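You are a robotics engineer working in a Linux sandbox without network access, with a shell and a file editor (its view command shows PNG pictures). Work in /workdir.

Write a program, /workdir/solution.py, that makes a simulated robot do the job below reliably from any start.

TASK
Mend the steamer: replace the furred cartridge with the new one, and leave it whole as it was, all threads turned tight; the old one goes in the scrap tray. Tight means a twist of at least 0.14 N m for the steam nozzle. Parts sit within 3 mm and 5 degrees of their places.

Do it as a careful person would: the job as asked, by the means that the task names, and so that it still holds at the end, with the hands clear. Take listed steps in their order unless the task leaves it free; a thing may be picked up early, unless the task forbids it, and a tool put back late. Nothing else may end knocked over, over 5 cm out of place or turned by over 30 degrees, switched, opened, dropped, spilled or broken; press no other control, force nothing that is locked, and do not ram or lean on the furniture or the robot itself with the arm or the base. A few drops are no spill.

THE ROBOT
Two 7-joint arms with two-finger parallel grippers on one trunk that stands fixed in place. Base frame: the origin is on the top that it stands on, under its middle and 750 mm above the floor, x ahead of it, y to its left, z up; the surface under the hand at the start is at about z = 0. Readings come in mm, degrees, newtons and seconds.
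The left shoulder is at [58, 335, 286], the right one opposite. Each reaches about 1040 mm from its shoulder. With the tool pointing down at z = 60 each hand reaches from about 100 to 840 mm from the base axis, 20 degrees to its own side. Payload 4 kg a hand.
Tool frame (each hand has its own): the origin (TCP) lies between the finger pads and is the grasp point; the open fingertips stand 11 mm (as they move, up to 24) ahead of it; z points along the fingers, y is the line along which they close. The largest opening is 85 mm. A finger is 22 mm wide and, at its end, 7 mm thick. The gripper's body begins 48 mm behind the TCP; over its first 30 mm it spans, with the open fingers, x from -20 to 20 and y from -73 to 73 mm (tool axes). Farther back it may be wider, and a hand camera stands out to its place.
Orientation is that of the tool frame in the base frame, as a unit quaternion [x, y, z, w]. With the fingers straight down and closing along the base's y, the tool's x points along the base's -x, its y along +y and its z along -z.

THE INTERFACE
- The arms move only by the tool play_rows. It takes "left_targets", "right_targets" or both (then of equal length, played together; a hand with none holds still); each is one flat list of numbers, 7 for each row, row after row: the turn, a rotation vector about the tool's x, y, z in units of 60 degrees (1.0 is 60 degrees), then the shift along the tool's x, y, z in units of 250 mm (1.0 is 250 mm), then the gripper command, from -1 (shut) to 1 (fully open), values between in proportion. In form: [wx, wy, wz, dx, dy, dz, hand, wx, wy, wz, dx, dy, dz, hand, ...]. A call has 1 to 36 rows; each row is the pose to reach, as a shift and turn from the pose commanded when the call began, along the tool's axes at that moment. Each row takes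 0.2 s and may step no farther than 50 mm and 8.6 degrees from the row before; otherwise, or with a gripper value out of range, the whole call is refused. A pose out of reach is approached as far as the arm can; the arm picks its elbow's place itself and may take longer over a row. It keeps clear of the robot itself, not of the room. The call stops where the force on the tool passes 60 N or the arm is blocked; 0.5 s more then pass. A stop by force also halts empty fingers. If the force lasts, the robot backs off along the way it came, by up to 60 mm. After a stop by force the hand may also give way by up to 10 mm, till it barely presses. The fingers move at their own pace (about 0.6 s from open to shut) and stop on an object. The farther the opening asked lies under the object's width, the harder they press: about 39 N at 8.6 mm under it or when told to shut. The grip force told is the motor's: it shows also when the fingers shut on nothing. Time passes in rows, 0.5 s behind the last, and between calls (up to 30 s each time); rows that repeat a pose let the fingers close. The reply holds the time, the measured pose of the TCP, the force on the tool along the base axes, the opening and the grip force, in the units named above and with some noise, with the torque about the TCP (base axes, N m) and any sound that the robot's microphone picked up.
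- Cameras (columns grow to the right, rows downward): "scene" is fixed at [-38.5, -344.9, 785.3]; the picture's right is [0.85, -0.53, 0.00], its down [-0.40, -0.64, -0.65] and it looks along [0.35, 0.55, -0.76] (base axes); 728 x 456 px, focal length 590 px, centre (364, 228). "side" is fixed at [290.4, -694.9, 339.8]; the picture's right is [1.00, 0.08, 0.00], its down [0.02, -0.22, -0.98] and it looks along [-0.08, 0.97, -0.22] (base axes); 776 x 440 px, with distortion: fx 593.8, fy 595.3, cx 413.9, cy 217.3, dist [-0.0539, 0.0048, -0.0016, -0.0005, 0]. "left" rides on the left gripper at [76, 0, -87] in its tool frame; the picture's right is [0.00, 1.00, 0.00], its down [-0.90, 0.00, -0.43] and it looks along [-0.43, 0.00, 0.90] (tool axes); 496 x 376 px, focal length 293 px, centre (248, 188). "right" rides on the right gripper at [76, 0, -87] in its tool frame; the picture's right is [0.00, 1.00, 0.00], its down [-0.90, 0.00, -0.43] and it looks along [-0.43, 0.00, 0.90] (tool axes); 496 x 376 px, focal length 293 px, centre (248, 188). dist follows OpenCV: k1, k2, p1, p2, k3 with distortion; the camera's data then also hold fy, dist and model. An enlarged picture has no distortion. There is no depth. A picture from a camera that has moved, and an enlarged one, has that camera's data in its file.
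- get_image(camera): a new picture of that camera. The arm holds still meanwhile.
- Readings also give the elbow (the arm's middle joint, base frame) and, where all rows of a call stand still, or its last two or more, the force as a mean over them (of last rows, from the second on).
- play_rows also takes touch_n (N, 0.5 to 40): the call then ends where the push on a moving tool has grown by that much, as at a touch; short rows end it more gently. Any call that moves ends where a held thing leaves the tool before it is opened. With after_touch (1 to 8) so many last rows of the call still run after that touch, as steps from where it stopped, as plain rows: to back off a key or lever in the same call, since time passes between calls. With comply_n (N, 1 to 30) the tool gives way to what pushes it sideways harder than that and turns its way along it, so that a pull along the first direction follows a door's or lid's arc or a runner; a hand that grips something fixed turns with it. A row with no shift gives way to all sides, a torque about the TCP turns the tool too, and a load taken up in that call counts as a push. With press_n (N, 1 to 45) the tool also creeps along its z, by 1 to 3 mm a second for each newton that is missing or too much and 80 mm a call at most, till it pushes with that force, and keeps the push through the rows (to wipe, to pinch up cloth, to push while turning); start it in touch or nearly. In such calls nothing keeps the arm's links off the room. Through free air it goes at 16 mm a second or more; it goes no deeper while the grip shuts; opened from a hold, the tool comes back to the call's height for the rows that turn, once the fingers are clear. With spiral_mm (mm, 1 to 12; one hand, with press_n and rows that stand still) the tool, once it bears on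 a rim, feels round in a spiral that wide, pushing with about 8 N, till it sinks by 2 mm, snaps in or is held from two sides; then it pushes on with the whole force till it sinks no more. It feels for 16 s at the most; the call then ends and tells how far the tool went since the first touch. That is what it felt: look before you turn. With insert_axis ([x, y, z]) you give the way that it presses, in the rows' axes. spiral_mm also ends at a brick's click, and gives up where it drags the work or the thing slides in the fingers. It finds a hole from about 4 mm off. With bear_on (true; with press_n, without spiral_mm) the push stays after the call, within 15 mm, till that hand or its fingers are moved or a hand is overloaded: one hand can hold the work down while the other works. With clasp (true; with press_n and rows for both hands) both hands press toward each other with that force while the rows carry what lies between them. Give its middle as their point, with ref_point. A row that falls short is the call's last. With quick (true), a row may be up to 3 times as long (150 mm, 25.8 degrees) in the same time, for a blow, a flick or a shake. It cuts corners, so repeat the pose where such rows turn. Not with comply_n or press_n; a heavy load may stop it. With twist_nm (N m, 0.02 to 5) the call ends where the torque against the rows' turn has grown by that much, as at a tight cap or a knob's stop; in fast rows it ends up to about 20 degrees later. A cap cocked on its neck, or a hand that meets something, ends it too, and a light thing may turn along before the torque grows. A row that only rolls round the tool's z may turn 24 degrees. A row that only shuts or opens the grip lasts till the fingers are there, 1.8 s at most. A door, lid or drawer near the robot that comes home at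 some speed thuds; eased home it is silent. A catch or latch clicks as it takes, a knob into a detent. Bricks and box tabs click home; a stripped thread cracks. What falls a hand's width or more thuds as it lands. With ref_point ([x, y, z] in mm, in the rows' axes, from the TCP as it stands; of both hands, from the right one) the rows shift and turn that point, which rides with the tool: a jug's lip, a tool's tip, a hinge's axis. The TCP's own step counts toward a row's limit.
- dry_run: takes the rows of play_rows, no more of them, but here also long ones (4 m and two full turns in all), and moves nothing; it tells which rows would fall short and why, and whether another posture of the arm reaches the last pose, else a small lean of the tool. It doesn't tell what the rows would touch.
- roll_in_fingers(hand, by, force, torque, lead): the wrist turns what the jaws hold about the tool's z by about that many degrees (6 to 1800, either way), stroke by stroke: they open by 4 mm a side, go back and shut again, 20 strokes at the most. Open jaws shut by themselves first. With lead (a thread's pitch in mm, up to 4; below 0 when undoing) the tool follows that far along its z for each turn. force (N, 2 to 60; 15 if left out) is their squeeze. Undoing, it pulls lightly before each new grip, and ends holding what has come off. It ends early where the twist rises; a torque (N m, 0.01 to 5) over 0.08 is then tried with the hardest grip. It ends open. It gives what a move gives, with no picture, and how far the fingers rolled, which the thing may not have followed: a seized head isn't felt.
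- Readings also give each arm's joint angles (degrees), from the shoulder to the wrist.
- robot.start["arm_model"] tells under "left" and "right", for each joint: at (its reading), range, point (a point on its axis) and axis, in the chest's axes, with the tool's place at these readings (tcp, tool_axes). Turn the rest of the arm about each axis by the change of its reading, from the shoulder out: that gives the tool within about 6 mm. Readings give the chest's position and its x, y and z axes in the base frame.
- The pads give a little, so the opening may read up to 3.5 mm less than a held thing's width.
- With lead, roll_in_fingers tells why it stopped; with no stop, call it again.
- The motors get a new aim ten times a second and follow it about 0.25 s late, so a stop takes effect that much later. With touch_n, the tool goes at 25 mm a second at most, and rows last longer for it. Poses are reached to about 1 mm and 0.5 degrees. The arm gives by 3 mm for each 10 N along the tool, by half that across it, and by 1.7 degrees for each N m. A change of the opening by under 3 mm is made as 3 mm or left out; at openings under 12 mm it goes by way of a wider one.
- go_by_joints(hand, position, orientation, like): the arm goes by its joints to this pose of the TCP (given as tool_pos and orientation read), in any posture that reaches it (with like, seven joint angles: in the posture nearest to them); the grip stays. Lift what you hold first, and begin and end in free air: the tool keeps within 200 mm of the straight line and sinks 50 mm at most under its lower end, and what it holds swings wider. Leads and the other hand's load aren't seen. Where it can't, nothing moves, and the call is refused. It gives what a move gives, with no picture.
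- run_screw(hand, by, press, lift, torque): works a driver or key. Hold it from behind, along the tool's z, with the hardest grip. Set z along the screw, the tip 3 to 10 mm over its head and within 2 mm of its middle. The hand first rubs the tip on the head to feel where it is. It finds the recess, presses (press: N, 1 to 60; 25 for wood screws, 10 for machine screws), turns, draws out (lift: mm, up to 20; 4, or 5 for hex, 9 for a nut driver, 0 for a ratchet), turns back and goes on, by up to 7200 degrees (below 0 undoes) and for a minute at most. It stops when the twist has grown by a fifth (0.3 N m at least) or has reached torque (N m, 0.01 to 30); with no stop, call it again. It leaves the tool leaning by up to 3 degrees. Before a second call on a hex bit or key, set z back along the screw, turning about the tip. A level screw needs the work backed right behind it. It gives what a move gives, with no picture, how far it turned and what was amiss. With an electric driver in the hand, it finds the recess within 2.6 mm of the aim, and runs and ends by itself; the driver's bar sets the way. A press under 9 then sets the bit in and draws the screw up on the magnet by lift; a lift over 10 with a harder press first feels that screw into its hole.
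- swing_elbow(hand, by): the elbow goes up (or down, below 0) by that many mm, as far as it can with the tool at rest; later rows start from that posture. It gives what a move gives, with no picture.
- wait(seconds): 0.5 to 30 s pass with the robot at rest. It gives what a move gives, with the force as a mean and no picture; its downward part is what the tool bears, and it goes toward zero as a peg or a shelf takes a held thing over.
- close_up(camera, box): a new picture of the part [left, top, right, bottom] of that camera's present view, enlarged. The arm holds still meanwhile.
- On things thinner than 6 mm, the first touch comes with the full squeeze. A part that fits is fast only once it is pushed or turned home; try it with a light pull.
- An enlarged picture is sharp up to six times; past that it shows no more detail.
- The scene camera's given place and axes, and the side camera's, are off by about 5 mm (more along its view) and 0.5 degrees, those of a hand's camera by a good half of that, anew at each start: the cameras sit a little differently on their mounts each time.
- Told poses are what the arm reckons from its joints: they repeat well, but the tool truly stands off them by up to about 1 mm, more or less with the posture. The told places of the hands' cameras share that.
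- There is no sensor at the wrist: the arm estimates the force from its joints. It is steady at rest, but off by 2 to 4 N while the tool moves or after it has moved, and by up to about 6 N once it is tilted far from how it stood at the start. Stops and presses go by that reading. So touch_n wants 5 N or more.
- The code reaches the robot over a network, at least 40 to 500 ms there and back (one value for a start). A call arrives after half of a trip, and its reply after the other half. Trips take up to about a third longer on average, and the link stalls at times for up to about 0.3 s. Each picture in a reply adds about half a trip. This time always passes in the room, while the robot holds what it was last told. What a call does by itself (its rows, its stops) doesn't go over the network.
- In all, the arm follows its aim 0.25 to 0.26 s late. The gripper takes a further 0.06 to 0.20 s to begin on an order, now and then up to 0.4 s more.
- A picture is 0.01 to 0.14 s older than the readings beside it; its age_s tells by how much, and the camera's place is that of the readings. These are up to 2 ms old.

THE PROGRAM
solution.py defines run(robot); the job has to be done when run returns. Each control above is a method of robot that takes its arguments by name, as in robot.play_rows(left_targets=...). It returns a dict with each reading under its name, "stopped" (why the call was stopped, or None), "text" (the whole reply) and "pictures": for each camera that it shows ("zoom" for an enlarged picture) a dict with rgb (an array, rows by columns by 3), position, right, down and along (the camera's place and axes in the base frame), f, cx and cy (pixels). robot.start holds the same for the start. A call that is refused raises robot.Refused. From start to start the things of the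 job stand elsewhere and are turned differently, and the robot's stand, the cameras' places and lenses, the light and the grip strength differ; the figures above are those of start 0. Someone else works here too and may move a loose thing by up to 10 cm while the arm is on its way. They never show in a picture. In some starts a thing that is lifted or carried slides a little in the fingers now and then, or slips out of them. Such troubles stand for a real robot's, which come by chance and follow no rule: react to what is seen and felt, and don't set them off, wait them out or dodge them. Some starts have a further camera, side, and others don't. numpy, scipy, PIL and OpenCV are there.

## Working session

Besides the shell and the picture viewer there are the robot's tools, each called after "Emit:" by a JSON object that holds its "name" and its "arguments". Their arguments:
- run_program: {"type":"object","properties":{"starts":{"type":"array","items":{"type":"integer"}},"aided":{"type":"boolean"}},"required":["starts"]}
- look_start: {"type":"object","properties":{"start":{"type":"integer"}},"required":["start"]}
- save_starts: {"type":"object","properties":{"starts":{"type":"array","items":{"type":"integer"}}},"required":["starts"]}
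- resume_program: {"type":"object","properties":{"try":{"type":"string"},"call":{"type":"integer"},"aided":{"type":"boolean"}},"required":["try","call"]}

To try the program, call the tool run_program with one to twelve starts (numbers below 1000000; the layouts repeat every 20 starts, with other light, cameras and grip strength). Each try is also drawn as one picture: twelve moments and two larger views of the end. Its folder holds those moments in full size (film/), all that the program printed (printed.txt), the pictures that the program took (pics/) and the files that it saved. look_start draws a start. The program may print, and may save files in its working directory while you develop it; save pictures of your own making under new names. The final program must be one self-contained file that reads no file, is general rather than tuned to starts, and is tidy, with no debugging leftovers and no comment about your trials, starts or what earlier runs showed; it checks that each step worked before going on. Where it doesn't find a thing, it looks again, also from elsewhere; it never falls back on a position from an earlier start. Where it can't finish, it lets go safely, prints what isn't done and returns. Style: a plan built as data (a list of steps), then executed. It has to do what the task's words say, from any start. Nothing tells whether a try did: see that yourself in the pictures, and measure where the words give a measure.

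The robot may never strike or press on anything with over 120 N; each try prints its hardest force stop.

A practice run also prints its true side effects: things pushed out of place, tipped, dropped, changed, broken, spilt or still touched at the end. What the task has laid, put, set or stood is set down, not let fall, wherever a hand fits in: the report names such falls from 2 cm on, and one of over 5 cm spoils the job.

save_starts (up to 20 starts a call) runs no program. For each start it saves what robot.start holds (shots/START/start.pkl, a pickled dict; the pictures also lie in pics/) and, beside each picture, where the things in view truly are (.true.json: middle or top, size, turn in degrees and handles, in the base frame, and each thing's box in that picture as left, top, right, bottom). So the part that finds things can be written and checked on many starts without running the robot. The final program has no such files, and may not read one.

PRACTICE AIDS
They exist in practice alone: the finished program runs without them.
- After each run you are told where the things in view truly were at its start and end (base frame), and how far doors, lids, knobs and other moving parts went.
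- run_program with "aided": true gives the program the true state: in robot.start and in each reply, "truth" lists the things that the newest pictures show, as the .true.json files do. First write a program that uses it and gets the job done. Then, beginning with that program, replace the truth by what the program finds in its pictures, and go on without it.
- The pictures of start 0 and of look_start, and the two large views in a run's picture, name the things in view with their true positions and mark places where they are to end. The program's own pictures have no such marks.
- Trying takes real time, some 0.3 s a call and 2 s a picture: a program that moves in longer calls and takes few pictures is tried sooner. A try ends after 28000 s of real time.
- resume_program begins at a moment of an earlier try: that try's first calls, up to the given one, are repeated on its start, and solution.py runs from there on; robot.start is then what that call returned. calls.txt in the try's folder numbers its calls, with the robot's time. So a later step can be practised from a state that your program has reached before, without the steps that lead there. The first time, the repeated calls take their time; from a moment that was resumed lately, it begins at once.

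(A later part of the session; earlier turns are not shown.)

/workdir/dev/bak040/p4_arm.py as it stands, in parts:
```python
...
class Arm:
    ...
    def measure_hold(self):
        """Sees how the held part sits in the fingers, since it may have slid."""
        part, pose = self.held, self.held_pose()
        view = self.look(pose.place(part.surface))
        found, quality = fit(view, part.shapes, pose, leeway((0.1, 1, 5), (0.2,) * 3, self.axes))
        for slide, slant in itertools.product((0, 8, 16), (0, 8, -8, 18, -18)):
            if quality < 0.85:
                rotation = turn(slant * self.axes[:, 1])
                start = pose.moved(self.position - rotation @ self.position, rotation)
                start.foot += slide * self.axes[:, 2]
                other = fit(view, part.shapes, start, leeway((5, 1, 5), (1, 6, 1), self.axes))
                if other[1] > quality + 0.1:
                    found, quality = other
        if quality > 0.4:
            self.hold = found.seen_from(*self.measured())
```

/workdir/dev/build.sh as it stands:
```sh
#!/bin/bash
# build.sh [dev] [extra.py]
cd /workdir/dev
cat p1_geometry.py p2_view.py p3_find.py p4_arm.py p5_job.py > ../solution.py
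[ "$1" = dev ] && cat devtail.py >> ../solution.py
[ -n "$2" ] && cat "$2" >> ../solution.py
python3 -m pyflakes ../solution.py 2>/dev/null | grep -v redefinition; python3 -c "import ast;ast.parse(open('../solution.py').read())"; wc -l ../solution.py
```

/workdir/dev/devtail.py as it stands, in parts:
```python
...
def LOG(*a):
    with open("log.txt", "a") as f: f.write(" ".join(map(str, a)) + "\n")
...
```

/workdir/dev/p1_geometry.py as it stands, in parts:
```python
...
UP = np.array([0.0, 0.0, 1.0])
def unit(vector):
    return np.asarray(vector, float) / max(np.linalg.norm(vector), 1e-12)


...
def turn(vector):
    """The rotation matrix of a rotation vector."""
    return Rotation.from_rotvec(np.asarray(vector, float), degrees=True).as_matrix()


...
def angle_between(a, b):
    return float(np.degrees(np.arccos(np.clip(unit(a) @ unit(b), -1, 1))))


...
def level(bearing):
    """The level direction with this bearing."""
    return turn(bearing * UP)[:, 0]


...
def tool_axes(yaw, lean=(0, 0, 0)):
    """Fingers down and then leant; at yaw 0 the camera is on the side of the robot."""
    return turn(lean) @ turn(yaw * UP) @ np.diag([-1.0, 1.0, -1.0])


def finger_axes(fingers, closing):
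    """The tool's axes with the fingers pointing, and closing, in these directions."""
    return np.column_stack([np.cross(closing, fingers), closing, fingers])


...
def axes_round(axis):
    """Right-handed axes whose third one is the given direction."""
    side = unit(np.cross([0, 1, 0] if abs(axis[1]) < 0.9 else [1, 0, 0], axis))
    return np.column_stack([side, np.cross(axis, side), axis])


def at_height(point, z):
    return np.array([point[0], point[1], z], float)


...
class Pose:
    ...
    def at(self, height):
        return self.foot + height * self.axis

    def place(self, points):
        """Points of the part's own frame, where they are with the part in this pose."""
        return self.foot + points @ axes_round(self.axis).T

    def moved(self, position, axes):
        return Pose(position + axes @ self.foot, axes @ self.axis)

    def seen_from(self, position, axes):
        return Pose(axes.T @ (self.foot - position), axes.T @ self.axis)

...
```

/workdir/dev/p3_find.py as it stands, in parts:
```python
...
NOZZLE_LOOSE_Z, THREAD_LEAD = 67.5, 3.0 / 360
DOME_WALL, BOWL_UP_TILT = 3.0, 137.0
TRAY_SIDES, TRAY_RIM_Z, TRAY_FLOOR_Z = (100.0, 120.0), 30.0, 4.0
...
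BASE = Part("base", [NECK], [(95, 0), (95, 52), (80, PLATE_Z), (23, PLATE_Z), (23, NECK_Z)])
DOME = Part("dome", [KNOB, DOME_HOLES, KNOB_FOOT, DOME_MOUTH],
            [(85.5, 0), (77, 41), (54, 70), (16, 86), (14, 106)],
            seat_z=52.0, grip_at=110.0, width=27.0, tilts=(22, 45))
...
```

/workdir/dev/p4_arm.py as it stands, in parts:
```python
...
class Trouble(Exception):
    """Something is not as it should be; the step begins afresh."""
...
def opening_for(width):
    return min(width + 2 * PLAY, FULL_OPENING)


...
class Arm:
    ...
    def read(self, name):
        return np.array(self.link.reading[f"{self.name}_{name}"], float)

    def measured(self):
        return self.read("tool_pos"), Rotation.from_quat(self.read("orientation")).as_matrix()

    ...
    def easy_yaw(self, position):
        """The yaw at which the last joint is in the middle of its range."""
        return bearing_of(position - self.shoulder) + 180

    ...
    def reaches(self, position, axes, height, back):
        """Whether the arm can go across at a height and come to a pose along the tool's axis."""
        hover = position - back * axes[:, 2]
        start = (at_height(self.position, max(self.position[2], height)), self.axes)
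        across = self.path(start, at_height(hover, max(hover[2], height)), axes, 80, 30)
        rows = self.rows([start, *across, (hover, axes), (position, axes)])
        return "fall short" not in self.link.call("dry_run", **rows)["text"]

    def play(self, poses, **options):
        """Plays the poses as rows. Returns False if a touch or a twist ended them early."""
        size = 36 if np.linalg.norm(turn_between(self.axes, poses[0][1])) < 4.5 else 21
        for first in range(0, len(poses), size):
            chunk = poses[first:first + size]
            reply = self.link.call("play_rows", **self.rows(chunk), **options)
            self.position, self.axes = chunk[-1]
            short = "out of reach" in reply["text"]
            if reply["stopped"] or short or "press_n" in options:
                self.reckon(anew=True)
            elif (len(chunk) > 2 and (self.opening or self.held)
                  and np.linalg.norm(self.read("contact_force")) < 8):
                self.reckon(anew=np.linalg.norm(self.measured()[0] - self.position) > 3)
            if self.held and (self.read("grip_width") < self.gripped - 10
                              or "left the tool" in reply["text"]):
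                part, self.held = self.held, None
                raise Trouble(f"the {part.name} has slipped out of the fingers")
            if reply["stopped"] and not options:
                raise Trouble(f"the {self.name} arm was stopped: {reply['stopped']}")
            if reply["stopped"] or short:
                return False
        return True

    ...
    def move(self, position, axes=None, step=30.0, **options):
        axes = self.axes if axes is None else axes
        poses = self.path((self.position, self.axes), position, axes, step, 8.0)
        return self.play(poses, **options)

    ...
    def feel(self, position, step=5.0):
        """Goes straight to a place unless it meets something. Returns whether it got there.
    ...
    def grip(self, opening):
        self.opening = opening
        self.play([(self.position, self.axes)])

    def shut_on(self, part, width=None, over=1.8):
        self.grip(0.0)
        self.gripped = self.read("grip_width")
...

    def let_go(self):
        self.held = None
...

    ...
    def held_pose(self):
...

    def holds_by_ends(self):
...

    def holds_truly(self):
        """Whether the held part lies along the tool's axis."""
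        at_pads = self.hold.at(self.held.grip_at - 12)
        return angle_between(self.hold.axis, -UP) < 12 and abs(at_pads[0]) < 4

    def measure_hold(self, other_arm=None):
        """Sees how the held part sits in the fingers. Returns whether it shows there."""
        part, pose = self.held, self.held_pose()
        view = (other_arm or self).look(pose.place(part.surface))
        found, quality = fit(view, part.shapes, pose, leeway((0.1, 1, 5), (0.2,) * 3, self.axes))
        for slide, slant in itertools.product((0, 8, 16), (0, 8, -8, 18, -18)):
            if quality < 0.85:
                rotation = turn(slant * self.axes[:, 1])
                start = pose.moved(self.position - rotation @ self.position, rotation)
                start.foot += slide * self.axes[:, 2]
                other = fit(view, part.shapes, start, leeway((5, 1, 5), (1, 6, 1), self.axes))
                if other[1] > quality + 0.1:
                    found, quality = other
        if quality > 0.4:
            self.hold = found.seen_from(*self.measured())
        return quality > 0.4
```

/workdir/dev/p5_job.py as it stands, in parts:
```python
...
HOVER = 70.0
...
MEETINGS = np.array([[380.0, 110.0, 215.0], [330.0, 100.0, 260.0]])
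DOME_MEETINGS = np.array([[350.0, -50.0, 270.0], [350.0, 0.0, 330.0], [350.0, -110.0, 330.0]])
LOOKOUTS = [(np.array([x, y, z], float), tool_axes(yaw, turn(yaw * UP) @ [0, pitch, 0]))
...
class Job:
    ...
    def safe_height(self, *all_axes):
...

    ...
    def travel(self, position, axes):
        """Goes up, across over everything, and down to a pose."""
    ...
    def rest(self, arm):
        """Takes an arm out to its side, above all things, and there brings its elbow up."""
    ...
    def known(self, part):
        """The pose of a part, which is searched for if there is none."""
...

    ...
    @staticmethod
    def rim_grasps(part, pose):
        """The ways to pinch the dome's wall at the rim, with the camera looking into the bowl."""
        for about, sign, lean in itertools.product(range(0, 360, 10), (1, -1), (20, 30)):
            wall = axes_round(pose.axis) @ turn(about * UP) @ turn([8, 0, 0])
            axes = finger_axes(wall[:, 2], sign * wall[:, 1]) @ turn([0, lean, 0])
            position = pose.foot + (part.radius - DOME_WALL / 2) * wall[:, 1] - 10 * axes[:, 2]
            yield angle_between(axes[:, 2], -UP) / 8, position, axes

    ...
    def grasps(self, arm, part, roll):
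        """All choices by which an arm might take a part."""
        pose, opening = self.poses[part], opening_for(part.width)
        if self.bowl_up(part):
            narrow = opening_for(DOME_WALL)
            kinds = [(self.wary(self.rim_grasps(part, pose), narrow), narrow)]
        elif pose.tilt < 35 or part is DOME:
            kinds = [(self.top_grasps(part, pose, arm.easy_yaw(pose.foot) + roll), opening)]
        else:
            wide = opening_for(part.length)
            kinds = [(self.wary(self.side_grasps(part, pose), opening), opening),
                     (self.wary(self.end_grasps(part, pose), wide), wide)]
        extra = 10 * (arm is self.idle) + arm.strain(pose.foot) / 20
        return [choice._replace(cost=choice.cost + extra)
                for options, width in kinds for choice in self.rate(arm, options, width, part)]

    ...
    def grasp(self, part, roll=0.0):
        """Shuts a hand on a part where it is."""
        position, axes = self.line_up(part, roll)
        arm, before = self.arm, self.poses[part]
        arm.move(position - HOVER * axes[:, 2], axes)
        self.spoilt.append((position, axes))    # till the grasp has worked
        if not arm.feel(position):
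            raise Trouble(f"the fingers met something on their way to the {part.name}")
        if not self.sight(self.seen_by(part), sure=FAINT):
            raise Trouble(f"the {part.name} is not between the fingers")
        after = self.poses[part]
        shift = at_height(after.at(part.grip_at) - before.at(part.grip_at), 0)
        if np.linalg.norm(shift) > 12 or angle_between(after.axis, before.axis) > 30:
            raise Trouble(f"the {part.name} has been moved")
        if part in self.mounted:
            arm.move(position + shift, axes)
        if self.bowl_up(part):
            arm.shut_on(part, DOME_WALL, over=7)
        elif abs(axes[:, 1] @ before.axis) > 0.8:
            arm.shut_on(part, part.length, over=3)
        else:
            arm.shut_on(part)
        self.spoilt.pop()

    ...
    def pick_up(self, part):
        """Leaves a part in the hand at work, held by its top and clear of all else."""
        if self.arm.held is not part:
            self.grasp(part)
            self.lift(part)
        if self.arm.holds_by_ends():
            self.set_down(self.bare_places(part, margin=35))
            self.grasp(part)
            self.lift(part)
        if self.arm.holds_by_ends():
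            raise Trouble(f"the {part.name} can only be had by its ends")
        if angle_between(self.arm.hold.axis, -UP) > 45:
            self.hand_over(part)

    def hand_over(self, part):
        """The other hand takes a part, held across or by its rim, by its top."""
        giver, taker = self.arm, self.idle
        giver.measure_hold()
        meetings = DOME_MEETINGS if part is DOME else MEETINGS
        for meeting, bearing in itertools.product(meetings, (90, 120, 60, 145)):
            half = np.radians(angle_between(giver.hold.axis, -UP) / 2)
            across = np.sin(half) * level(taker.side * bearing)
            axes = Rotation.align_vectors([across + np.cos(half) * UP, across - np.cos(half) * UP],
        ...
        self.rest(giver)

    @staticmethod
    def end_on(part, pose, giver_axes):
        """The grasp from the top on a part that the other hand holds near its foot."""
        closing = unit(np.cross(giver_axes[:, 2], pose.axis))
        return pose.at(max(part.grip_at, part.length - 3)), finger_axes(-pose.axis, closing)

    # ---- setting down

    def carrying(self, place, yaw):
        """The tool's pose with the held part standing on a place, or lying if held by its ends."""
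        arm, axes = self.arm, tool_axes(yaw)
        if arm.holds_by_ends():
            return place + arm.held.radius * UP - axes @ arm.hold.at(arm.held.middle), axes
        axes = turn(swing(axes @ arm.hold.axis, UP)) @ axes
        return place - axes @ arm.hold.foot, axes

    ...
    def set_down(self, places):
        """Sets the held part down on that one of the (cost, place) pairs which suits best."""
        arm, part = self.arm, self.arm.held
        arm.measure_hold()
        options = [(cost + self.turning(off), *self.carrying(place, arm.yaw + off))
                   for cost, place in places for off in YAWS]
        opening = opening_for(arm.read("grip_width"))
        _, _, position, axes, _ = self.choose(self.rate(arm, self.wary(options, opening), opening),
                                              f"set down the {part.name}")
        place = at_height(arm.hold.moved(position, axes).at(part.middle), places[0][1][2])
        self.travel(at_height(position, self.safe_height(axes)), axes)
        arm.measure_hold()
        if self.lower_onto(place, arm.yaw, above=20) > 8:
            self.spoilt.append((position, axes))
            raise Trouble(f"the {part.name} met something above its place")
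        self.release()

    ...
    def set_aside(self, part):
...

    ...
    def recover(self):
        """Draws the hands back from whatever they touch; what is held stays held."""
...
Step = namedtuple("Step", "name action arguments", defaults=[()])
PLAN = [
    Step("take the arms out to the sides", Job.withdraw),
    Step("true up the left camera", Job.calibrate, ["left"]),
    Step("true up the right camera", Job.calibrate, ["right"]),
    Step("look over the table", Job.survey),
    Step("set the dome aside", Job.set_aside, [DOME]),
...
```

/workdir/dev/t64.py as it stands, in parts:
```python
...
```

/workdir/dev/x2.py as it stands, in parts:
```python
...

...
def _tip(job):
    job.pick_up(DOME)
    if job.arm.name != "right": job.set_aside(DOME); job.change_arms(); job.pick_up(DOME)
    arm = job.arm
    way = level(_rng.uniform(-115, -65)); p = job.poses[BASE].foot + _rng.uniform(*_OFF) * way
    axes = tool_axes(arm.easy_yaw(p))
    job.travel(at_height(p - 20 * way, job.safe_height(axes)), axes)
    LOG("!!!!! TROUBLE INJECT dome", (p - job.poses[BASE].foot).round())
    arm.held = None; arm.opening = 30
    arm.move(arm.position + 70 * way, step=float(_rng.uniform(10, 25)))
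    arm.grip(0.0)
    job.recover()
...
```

```bash
cd /workdir/dev; n=$(grep -n "shut to 0" ../runs/041_start52/log.txt | head -1 | cut -d: -f1); sed -n "$((n-24)),$((n+14))p" ../runs/041_start52/log.txt | sed -e "s/[a-z_>]*>\([a-z_]*>[a-z_]*\) /\1 /; s/  */ /g" | cut -c1-200
```

```text
#145 line_up>travel r t=216.2 p=[ 321.5 -211.4 185.5] e=[-0.75 -0.12 -0.69] y=-109 l=[-9.34 4.63] F=[-1.4 0.2 -0.2] Tz=0.09 w=25.2 q7=30 
#146 travel>feel r t=217.6 p=[ 322.1 -211.4 171.3] e=[-0.15 -0.12 0.35] y=-109 l=[-9.26 4.55] F=[-2.3 1.2 -0.4] Tz=0.28 w=25.2 q7=29 {'touch_n': 10.0} 
#147 pic set_aside>pick_up>grasp>line_up>sight
 SIGHT dome True 1 0.96 0.96 [ 376.08 -282.14 48.73] tilt=138.3 TRUE c=[377.0, -283.0, 48.0] tilt=138 yaw=-32.0
#148 pick_up>grasp r t=218.5 p=[ 322.1 -211.3 168.1] e=[ 0.26 -0.62 0.01] y=-110 l=[-10.02 4.45] F=[-1.8 1. -0.5] Tz=0.29 w=25.2 q7=28 
#149 grasp>feel r t=221.9 p=[ 316.6 -222.6 99.7] e=[0.12 0.22 0.34] y=-110 l=[-10.09 4.54] F=[ 0.4 1.3 -0.4] Tz=0.14 w=25.2 q7=23 {'touch_n': 10.0} 
#150 pic set_aside>pick_up>grasp>sight
 SIGHT dome True 1 1.0 1.0 [ 376.58 -281.71 49.34] tilt=138.3 TRUE c=[377.0, -283.0, 48.0] tilt=138 yaw=-32.0
#151 shut_on>grip r t=223.0 p=[ 317.5 -222.2 100.5] e=[1. 0.58 1.08] y=-109 l=[-10.18 4.01] F=[-0.5 3.4 1.1] Tz=0.17 w=7.3 q7=23 
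#152 pick_up>lift r t=225.2 p=[ 317. -222.3 115.7] e=[0.5 0.48 0.28] y=-109 l=[-9.95 4.48] F=[-0.3 1.3 -3.1] Tz=-0.1 w=6.7 q7=25 
#153 pick_up>lift r t=227.9 p=[ 316.4 -222.9 159.6] e=[-0.1 -0.12 0.18] y=-109 l=[-10.04 4.41] F=[ 0.2 0.7 -1.9] Tz=-0.07 w=6.7 q7=29 
#154 lift>rise r t=229.5 p=[ 316.7 -222.3 235.2] e=[0.21 0.5 0.92] y=-109 l=[-9.88 4.38] F=[-0.9 1.6 -2.7] Tz=-0.1 w=6.7 q7=35 
#155 pic set_aside>pick_up>hand_over>measure_hold
 HOLD dome 14 0.9 [-0.52 83.48 11.19] [-0.49 -0.15 0.86] -> [-5.94 81.57 19.78] [-0.48 -0.26 0.84] [ 365.94 -284.66 176.78] tilt=137.1 TRUE c=[366.0, -286.0, 176.0] tilt=138 yaw=-37.0
 dry hand_over>reaches every row is in reach
 dry hand_over>reaches every row is in reach
#158 travel>rise r t=231.0 p=[ 316.8 -222.9 244.9] e=[ 0.28 -0.18 0.17] y=-109 l=[-9.88 4.38] F=[ 0.3 -0.4 -1.4] Tz=-0.17 w=6.7 q7=35 
#160 hand_over>travel r t=237.8 p=[422.2 -39.2 306.4] e=[ 0.42 -0.14 -0.78] y=118 l=[73.63 0.05] F=[-0.5 -2.2 -3. ] Tz=-0.14 w=6.7 q7=-6 
#161 pick_up>hand_over l t=242.1 p=[347.5 142.8 319.8] e=[-0.18 -0.2 0.01] y=-90 l=[-73.32 -0.26] F=[0.8 2.7 0.8] Tz=-0.41 w=49.3 q7=-25 
#162 pic set_aside>pick_up>hand_over>measure_hold
 HOLD dome 16 0.2 [-5.94 81.57 19.78] [-0.48 -0.26 0.84] -> [-5.94 81.57 19.78] [-0.48 -0.26 0.84] [347.64 21.07 284.08] tilt=73.6 TRUE c=[366.0, 16.0, 254.0] tilt=104 yaw=168.0
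#163 pick_up>hand_over l t=243.7 p=[347.1 119.3 312.2] e=[-0.45 0.36 -0.6 ] y=-90 l=[-73.61 -0.09] F=[ 2.1 0.7 -0.6] Tz=-0.56 w=49.3 q7=-24 
#164 hand_over>feel l t=246.0 p=[347.3 75.5 299.8] e=[-0.29 -0.26 -0.33] y=-90 l=[-73.61 -0.09] F=[ 0.7 -0.3 0.2] Tz=-0.23 w=49.3 q7=-22 {'touch_n': 10.0} 
#165 shut_on>grip l t=247.4 p=[347.4 75.8 299.9] e=[-0.14 0.08 -0.17] y=-90 l=[-73.56 -0.33] F=[ 0.7 -0.3 0.3] Tz=-0.23 w=0.0 q7=-22 
!!!!! TROUBLE the fingers shut to 0 mm, not on the dome
===== draw back
#166 recover>grip l t=248.8 p=[347.4 75.8 299.8] e=[-0.14 0.08 -0.27] y=-90 l=[-73.56 -0.33] F=[ 0.7 -0.3 0.3] Tz=-0.21 w=56.3 q7=-22 
#167 recover>rest l t=249.6 p=[347.7 76. 329.8] e=[ 0.16 0.28 -0.2 ] y=-90 l=[-73.5 -0.41] F=[-0.1 1.3 -1.6] Tz=-0.31 w=56.3 q7=-30 
#168 recover>rest l t=254.7 p=[329.2 620.7 379.6] e=[-0.8 0.7 -0.4] y=-133 l=[-0.36 -0.03] F=[ 2.9 -1.7 1.6] Tz=-0.1 w=56.3 q7=8 
===== aside
#169 pic set_aside>pick_up>hand_over>measure_hold
 HOLD dome 16 0.17 [-5.94 81.57 19.78] [-0.48 -0.26 0.84] -> [-5.94 81.57 19.78] [-0.48 -0.26 0.84] [347.64 21.07 284.08] tilt=73.6 TRUE c=[366.0, 16.0, 253.0] tilt=104 yaw=168.0
 dry hand_over>reaches every row is in reach
 dry hand_over>reaches every row is in reach
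#172 hand_over>travel r t=255.9 p=[422.3 -39.2 306.9] e=[ 0.52 -0.14 -0.28] y=118 l=[73.56 0.07] F=[-0.6 -3.1 -3.2] Tz=-0.18 w=6.7 q7=-6 
#173 pick_up>hand_over l t=260.2 p=[346.8 142.6 318.7] e=[-0.73 -0.33 -1.14] y=-90 l=[-73.67 -0.13] F=[4. 2. 0.7] Tz=-0.79 w=49.6 q7=-24 
#174 pic set_aside>pick_up>hand_over>measure_hold
 HOLD dome 16 0.19 [-5.94 81.57 19.78] [-0.48 -0.26 0.84] -> [-5.94 81.57 19.78] [-0.48 -0.26 0.84] [347.54 21.17 284.08] tilt=73.6 TRUE c=[366.0, 16.0, 253.0] tilt=104 yaw=168.0
#175 pick_up>hand_over l t=261.7 p=[346.3 119.1 312.6] e=[-1.15 0.06 -0.2 ] y=-90 l=[-73.74 0.09] F=[2.9 0.4 0.3] Tz=-0.7 w=49.6 q7=-24 
```

```bash
cd /workdir/dev; python3 t64.py 041_start47 2>&1 | cut -c1-200 | head -12; python3 - <<'E'
def edit(f,pairs):
    s=open(f).read()
    for a,b in pairs:
        assert s.count(a)==1,(f,a,s.count(a)); s=s.replace(a,b)
    open(f,'w').write(s)
edit('p3_find.py',[("DOME_WALL, BOWL_UP_TILT = 3.0, 137.0","DOME_WALL, BOWL_UP_TILT = 7.0, 138.0")])
edit('p4_arm.py',[
("""            if self.held and (self.read("grip_width") < self.gripped - 10
                              or "left the tool" in reply["text"]):
""","""            if self.held and self.read("grip_width") < max(self.gripped - 10, 2):
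"""),
("""    def holds_truly(self):
""","""    def holds_across(self):
        return angle_between(self.hold.axis, -UP) > 45

    def holds_truly(self):
"""),
("""        \"\"\"Sees how the held part sits in the fingers. Returns whether it shows there.\"\"\"
""","""        \"\"\"Sees how the held part sits in the fingers, since it may have slid.\"\"\"
"""),
("""        return quality > 0.4
""",""),
])
s=open('p5_job.py').read()
a=s.index("    def hand_over(self, part):"); b=s.index("    # ---- setting down")
s=s[:a]+'''    def offers(self):
        """Poses in which the hand at work might offer the other one the top of what it holds."""
        hold, side, dome = self.arm.hold, self.idle.side, self.arm.held is DOME
        slope = np.radians(angle_between(hold.axis, -UP) / 2)
        for meeting, bearing in itertools.product(DOME_MEETINGS if dome else MEETINGS,
                                                  (90, 120, 60, 145)):
            across, up = np.sin(slope) * level(side * bearing), np.cos(slope) * UP
            if dome:    # it has to hang under the pinch, or else it swings round in it
                pairs = [across + 0.15 * UP, -UP], [hold.axis, unit(hold.foot)]
            else:
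                pairs = [across + up, across - up], [hold.axis, UP]
            yield meeting * [1, side, 1], Rotation.align_vectors(*pairs)[0].as_matrix()

    def hand_over(self, part):
        """The other hand takes a part, held across or by its rim, by its top."""
        giver, taker = self.arm, self.idle
        giver.measure_hold()
        for position, axes in self.offers():
            taken = self.end_on(part, giver.hold.moved(position, axes))
            if giver.reaches(position, axes, 0, 0) and taker.reaches(*taken, 0, HOVER):
                break
        else:
            raise Trouble("the hands cannot meet")
        self.travel(position, axes)
        position, axes = self.end_on(part, giver.held_pose())
        taker.opening = opening_for(part.width)
        taker.move(position - HOVER * axes[:, 2], axes)
        giver.measure_hold(taker if part is DOME else None)
        position, axes = self.end_on(part, giver.held_pose())
        taker.move(position - 45 * axes[:, 2], axes)
        if not taker.feel(position):
            raise Trouble("the hands met too soon")
        taker.shut_on(part)
        taker.held, taker.hold = part, giver.held_pose().seen_from(*taker.measured())
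        giver.let_go()
        self.arm, self.idle = taker, giver
        giver.move(giver.position - (70 + part.radius / 2) * giver.axes[:, 2], step=15)
        self.rest(giver)

    @staticmethod
    def end_on(part, pose):
        """The grasp from the top on a part that the other hand holds near its foot."""
        closing = unit(np.cross(pose.axis, UP))
        return pose.at(max(part.grip_at, part.length - 3)), finger_axes(-pose.axis, closing)

'''+s[b:]
open('p5_job.py','w').write(s)
edit('p5_job.py',[
("""DOME_MEETINGS = np.array([[350.0, -50.0, 270.0], [350.0, 0.0, 330.0], [350.0, -110.0, 330.0]])""",
 """DOME_MEETINGS = np.array([[370.0, -50.0, 360.0], [400.0, 0.0, 400.0]])"""),
("""    def rim_grasps(part, pose):
        \"\"\"The ways to pinch the dome's wall at the rim, with the camera looking into the bowl.\"\"\"
        for about, sign, lean in itertools.product(range(0, 360, 10), (1, -1), (20, 30)):
            wall = axes_round(pose.axis) @ turn(about * UP) @ turn([8, 0, 0])
            axes = finger_axes(wall[:, 2], sign * wall[:, 1]) @ turn([0, lean, 0])
            position = pose.foot + (part.radius - DOME_WALL / 2) * wall[:, 1] - 10 * axes[:, 2]
""","""    def rim_grasps(part, pose, side):
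        \"\"\"The ways to pinch the dome's wall at the rim, with the camera looking into the bowl.\"\"\"
        for about, lean in itertools.product(range(0, 360, 10), (10, 20, 30)):
            wall = axes_round(pose.axis) @ turn(about * UP) @ turn([15, 0, 0])
            axes = finger_axes(wall[:, 2], side * wall[:, 1]) @ turn([0, lean, 0])
            position = pose.foot + (part.radius - DOME_WALL / 2) * wall[:, 1] - 14 * axes[:, 2]
"""),
("self.rim_grasps(part, pose), narrow)","self.rim_grasps(part, pose, arm.side), narrow)"),
("arm.shut_on(part, DOME_WALL, over=7)","arm.shut_on(part, DOME_WALL, over=5)"),
("        if angle_between(self.arm.hold.axis, -UP) > 45:\n","        if self.arm.holds_across():\n"),
("""        \"\"\"The tool's pose with the held part standing on a place, or lying if held by its ends.\"\"\"
        arm, axes = self.arm, tool_axes(yaw)
        if arm.holds_by_ends():
            return place + arm.held.radius * UP - axes @ arm.hold.at(arm.held.middle), axes
""","""        \"\"\"The tool's pose with the held part standing on a place, or lying if held across.\"\"\"
        arm, axes = self.arm, tool_axes(yaw)
        if arm.holds_across():
            lowest = (arm.hold.place(arm.held.surface) @ axes[2]).min()
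            return place - at_height(axes @ arm.hold.at(arm.held.length / 2), lowest), axes
"""),
("place = at_height(arm.hold.moved(position, axes).at(part.middle), places[0][1][2])","place = at_height(arm.hold.moved(position, axes).at(part.length / 2), places[0][1][2])"),
])
E
sed -i 's/^    arm.grip(0.0)$/    arm.grip(0.0)/' tip.py
cat > tip.py <<'E'

# ======== development: let the dome fall over the steamer's edge till it lies bowl-up
_rng = np.random.default_rng()
_left = [_N]
def _tip(job):
    if _left[0] <= 0: return
    job.pick_up(DOME)
    arm = job.arm
    way = level(_rng.uniform(*_WAY)); p = job.poses[BASE].foot + _rng.uniform(*_OFF) * way
    axes = tool_axes(arm.easy_yaw(p))
    job.travel(at_height(p - 20 * way, job.safe_height(axes) + 10), axes)
    LOG("!!!!! TROUBLE INJECT dome", (p - job.poses[BASE].foot).round())
    arm.held = None; arm.opening = 30
    arm.move(arm.position + 70 * way, step=float(_rng.uniform(15, 28)))
    arm.grip(0.0)
    job.recover()
    if job.known(DOME).tilt > 90:
        _left[0] -= 1; job.set_aside(DOME)
def _end(job):
    if DOME in job.mounted or job.arm.held or job.known(DOME).tilt > 8: job.set_aside(DOME)
PLAN[4:5] = [Step("tip", _tip) for _ in range(_M)] + [Step("aside", _end)]
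if _CUT: del PLAN[5 + _M:]
E
(echo '_OFF, _WAY, _N, _M, _CUT = (55, 70), (-115, -65), 2, 8, True'; cat tip.py) > x2.py; ./build.sh dev x2.py
```

```text
[(0.0, 4), (26.0, 44), (26.5, 160), (30.5, 1), (33.0, 5), (33.5, 253), (34.0, 182), (35.0, 1), (36.5, 1), (39.5, 1), (41.0, 1), (54.0, 130), (54.5, 648), (55.0, 537), (55.5, 4), (56.0, 2), (70.0, 11),
1786 ../solution.py
```

```bash
cd /workdir/dev; ls; cat build.sh; wc -l p*.py; cat tip.py
```

```text
bak040
build.sh
devtail.py
e1.py
e2.py
e3.py
e4.py
e5.py
ed.py
hd.py
i1.py
i2.py
i3.py
i4.py
i5.py
inj.py
lg.sh
mk.sh
mont.py
off.py
p1_geometry.py
p2_view.py
p2_vision.py
p3_find.py
p4_arm.py
p5_job.py
pr.sh
sm.py
t1.py
t2.py
t3.py
t30.py
t31.py
t32.py
t33.py
t34.py
t35.py
t36.py
t37.py
t38.py
t39.py
t4.py
t40.py
t41.py
t42.py
t43.py
t44.py
t45.py
t46.py
t47.py
t48.py
t49.py
t5.py
t50.py
t51.py
t52.py
t53.py
t54.py
t55.py
t56.py
t57.py
t58.py
t59.py
t6.py
t60.py
t61.py
t62.py
t63.py
t64.py
t65.py
t66.py
t67.py
t68.py
t7.py
t8.py
t9.py
tip.py
toss.py
tw.py
x.py
x1.py
x2.py
x9.py
xlib.py
#!/bin/bash
# build.sh [dev] [extra.py]
cd /workdir/dev
cat p1_geometry.py p2_view.py p3_find.py p4_arm.py p5_job.py > ../solution.py
[ "$1" = dev ] && cat devtail.py >> ../solution.py
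[ -n "$2" ] && cat "$2" >> ../solution.py
python3 -m pyflakes ../solution.py 2>/dev/null | grep -v redefinition; python3 -c "import ast;ast.parse(open('../solution.py').read())"; wc -l ../solution.py
  130 p1_geometry.py
  173 p2_view.py
  178 p2_vision.py
  258 p3_find.py
  290 p4_arm.py
  832 p5_job.py
 1861 total

# ======== development: let the dome fall over the steamer's edge till it lies bowl-up
_rng = np.random.default_rng()
_left = [_N]
def _tip(job):
    if _left[0] <= 0: return
    job.pick_up(DOME)
    arm = job.arm
    way = level(_rng.uniform(*_WAY)); p = job.poses[BASE].foot + _rng.uniform(*_OFF) * way
    axes = tool_axes(arm.easy_yaw(p))
    job.travel(at_height(p - 20 * way, job.safe_height(axes) + 10), axes)
    LOG("!!!!! TROUBLE INJECT dome", (p - job.poses[BASE].foot).round())
    arm.held = None; arm.opening = 30
    arm.move(arm.position + 70 * way, step=float(_rng.uniform(15, 28)))
    arm.grip(0.0)
    job.recover()
    if job.known(DOME).tilt > 90:
        _left[0] -= 1; job.set_aside(DOME)
def _end(job):
    if DOME in job.mounted or job.arm.held or job.known(DOME).tilt > 8: job.set_aside(DOME)
PLAN[4:5] = [Step("tip", _tip) for _ in range(_M)] + [Step("aside", _end)]
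if _CUT: del PLAN[5 + _M:]
```

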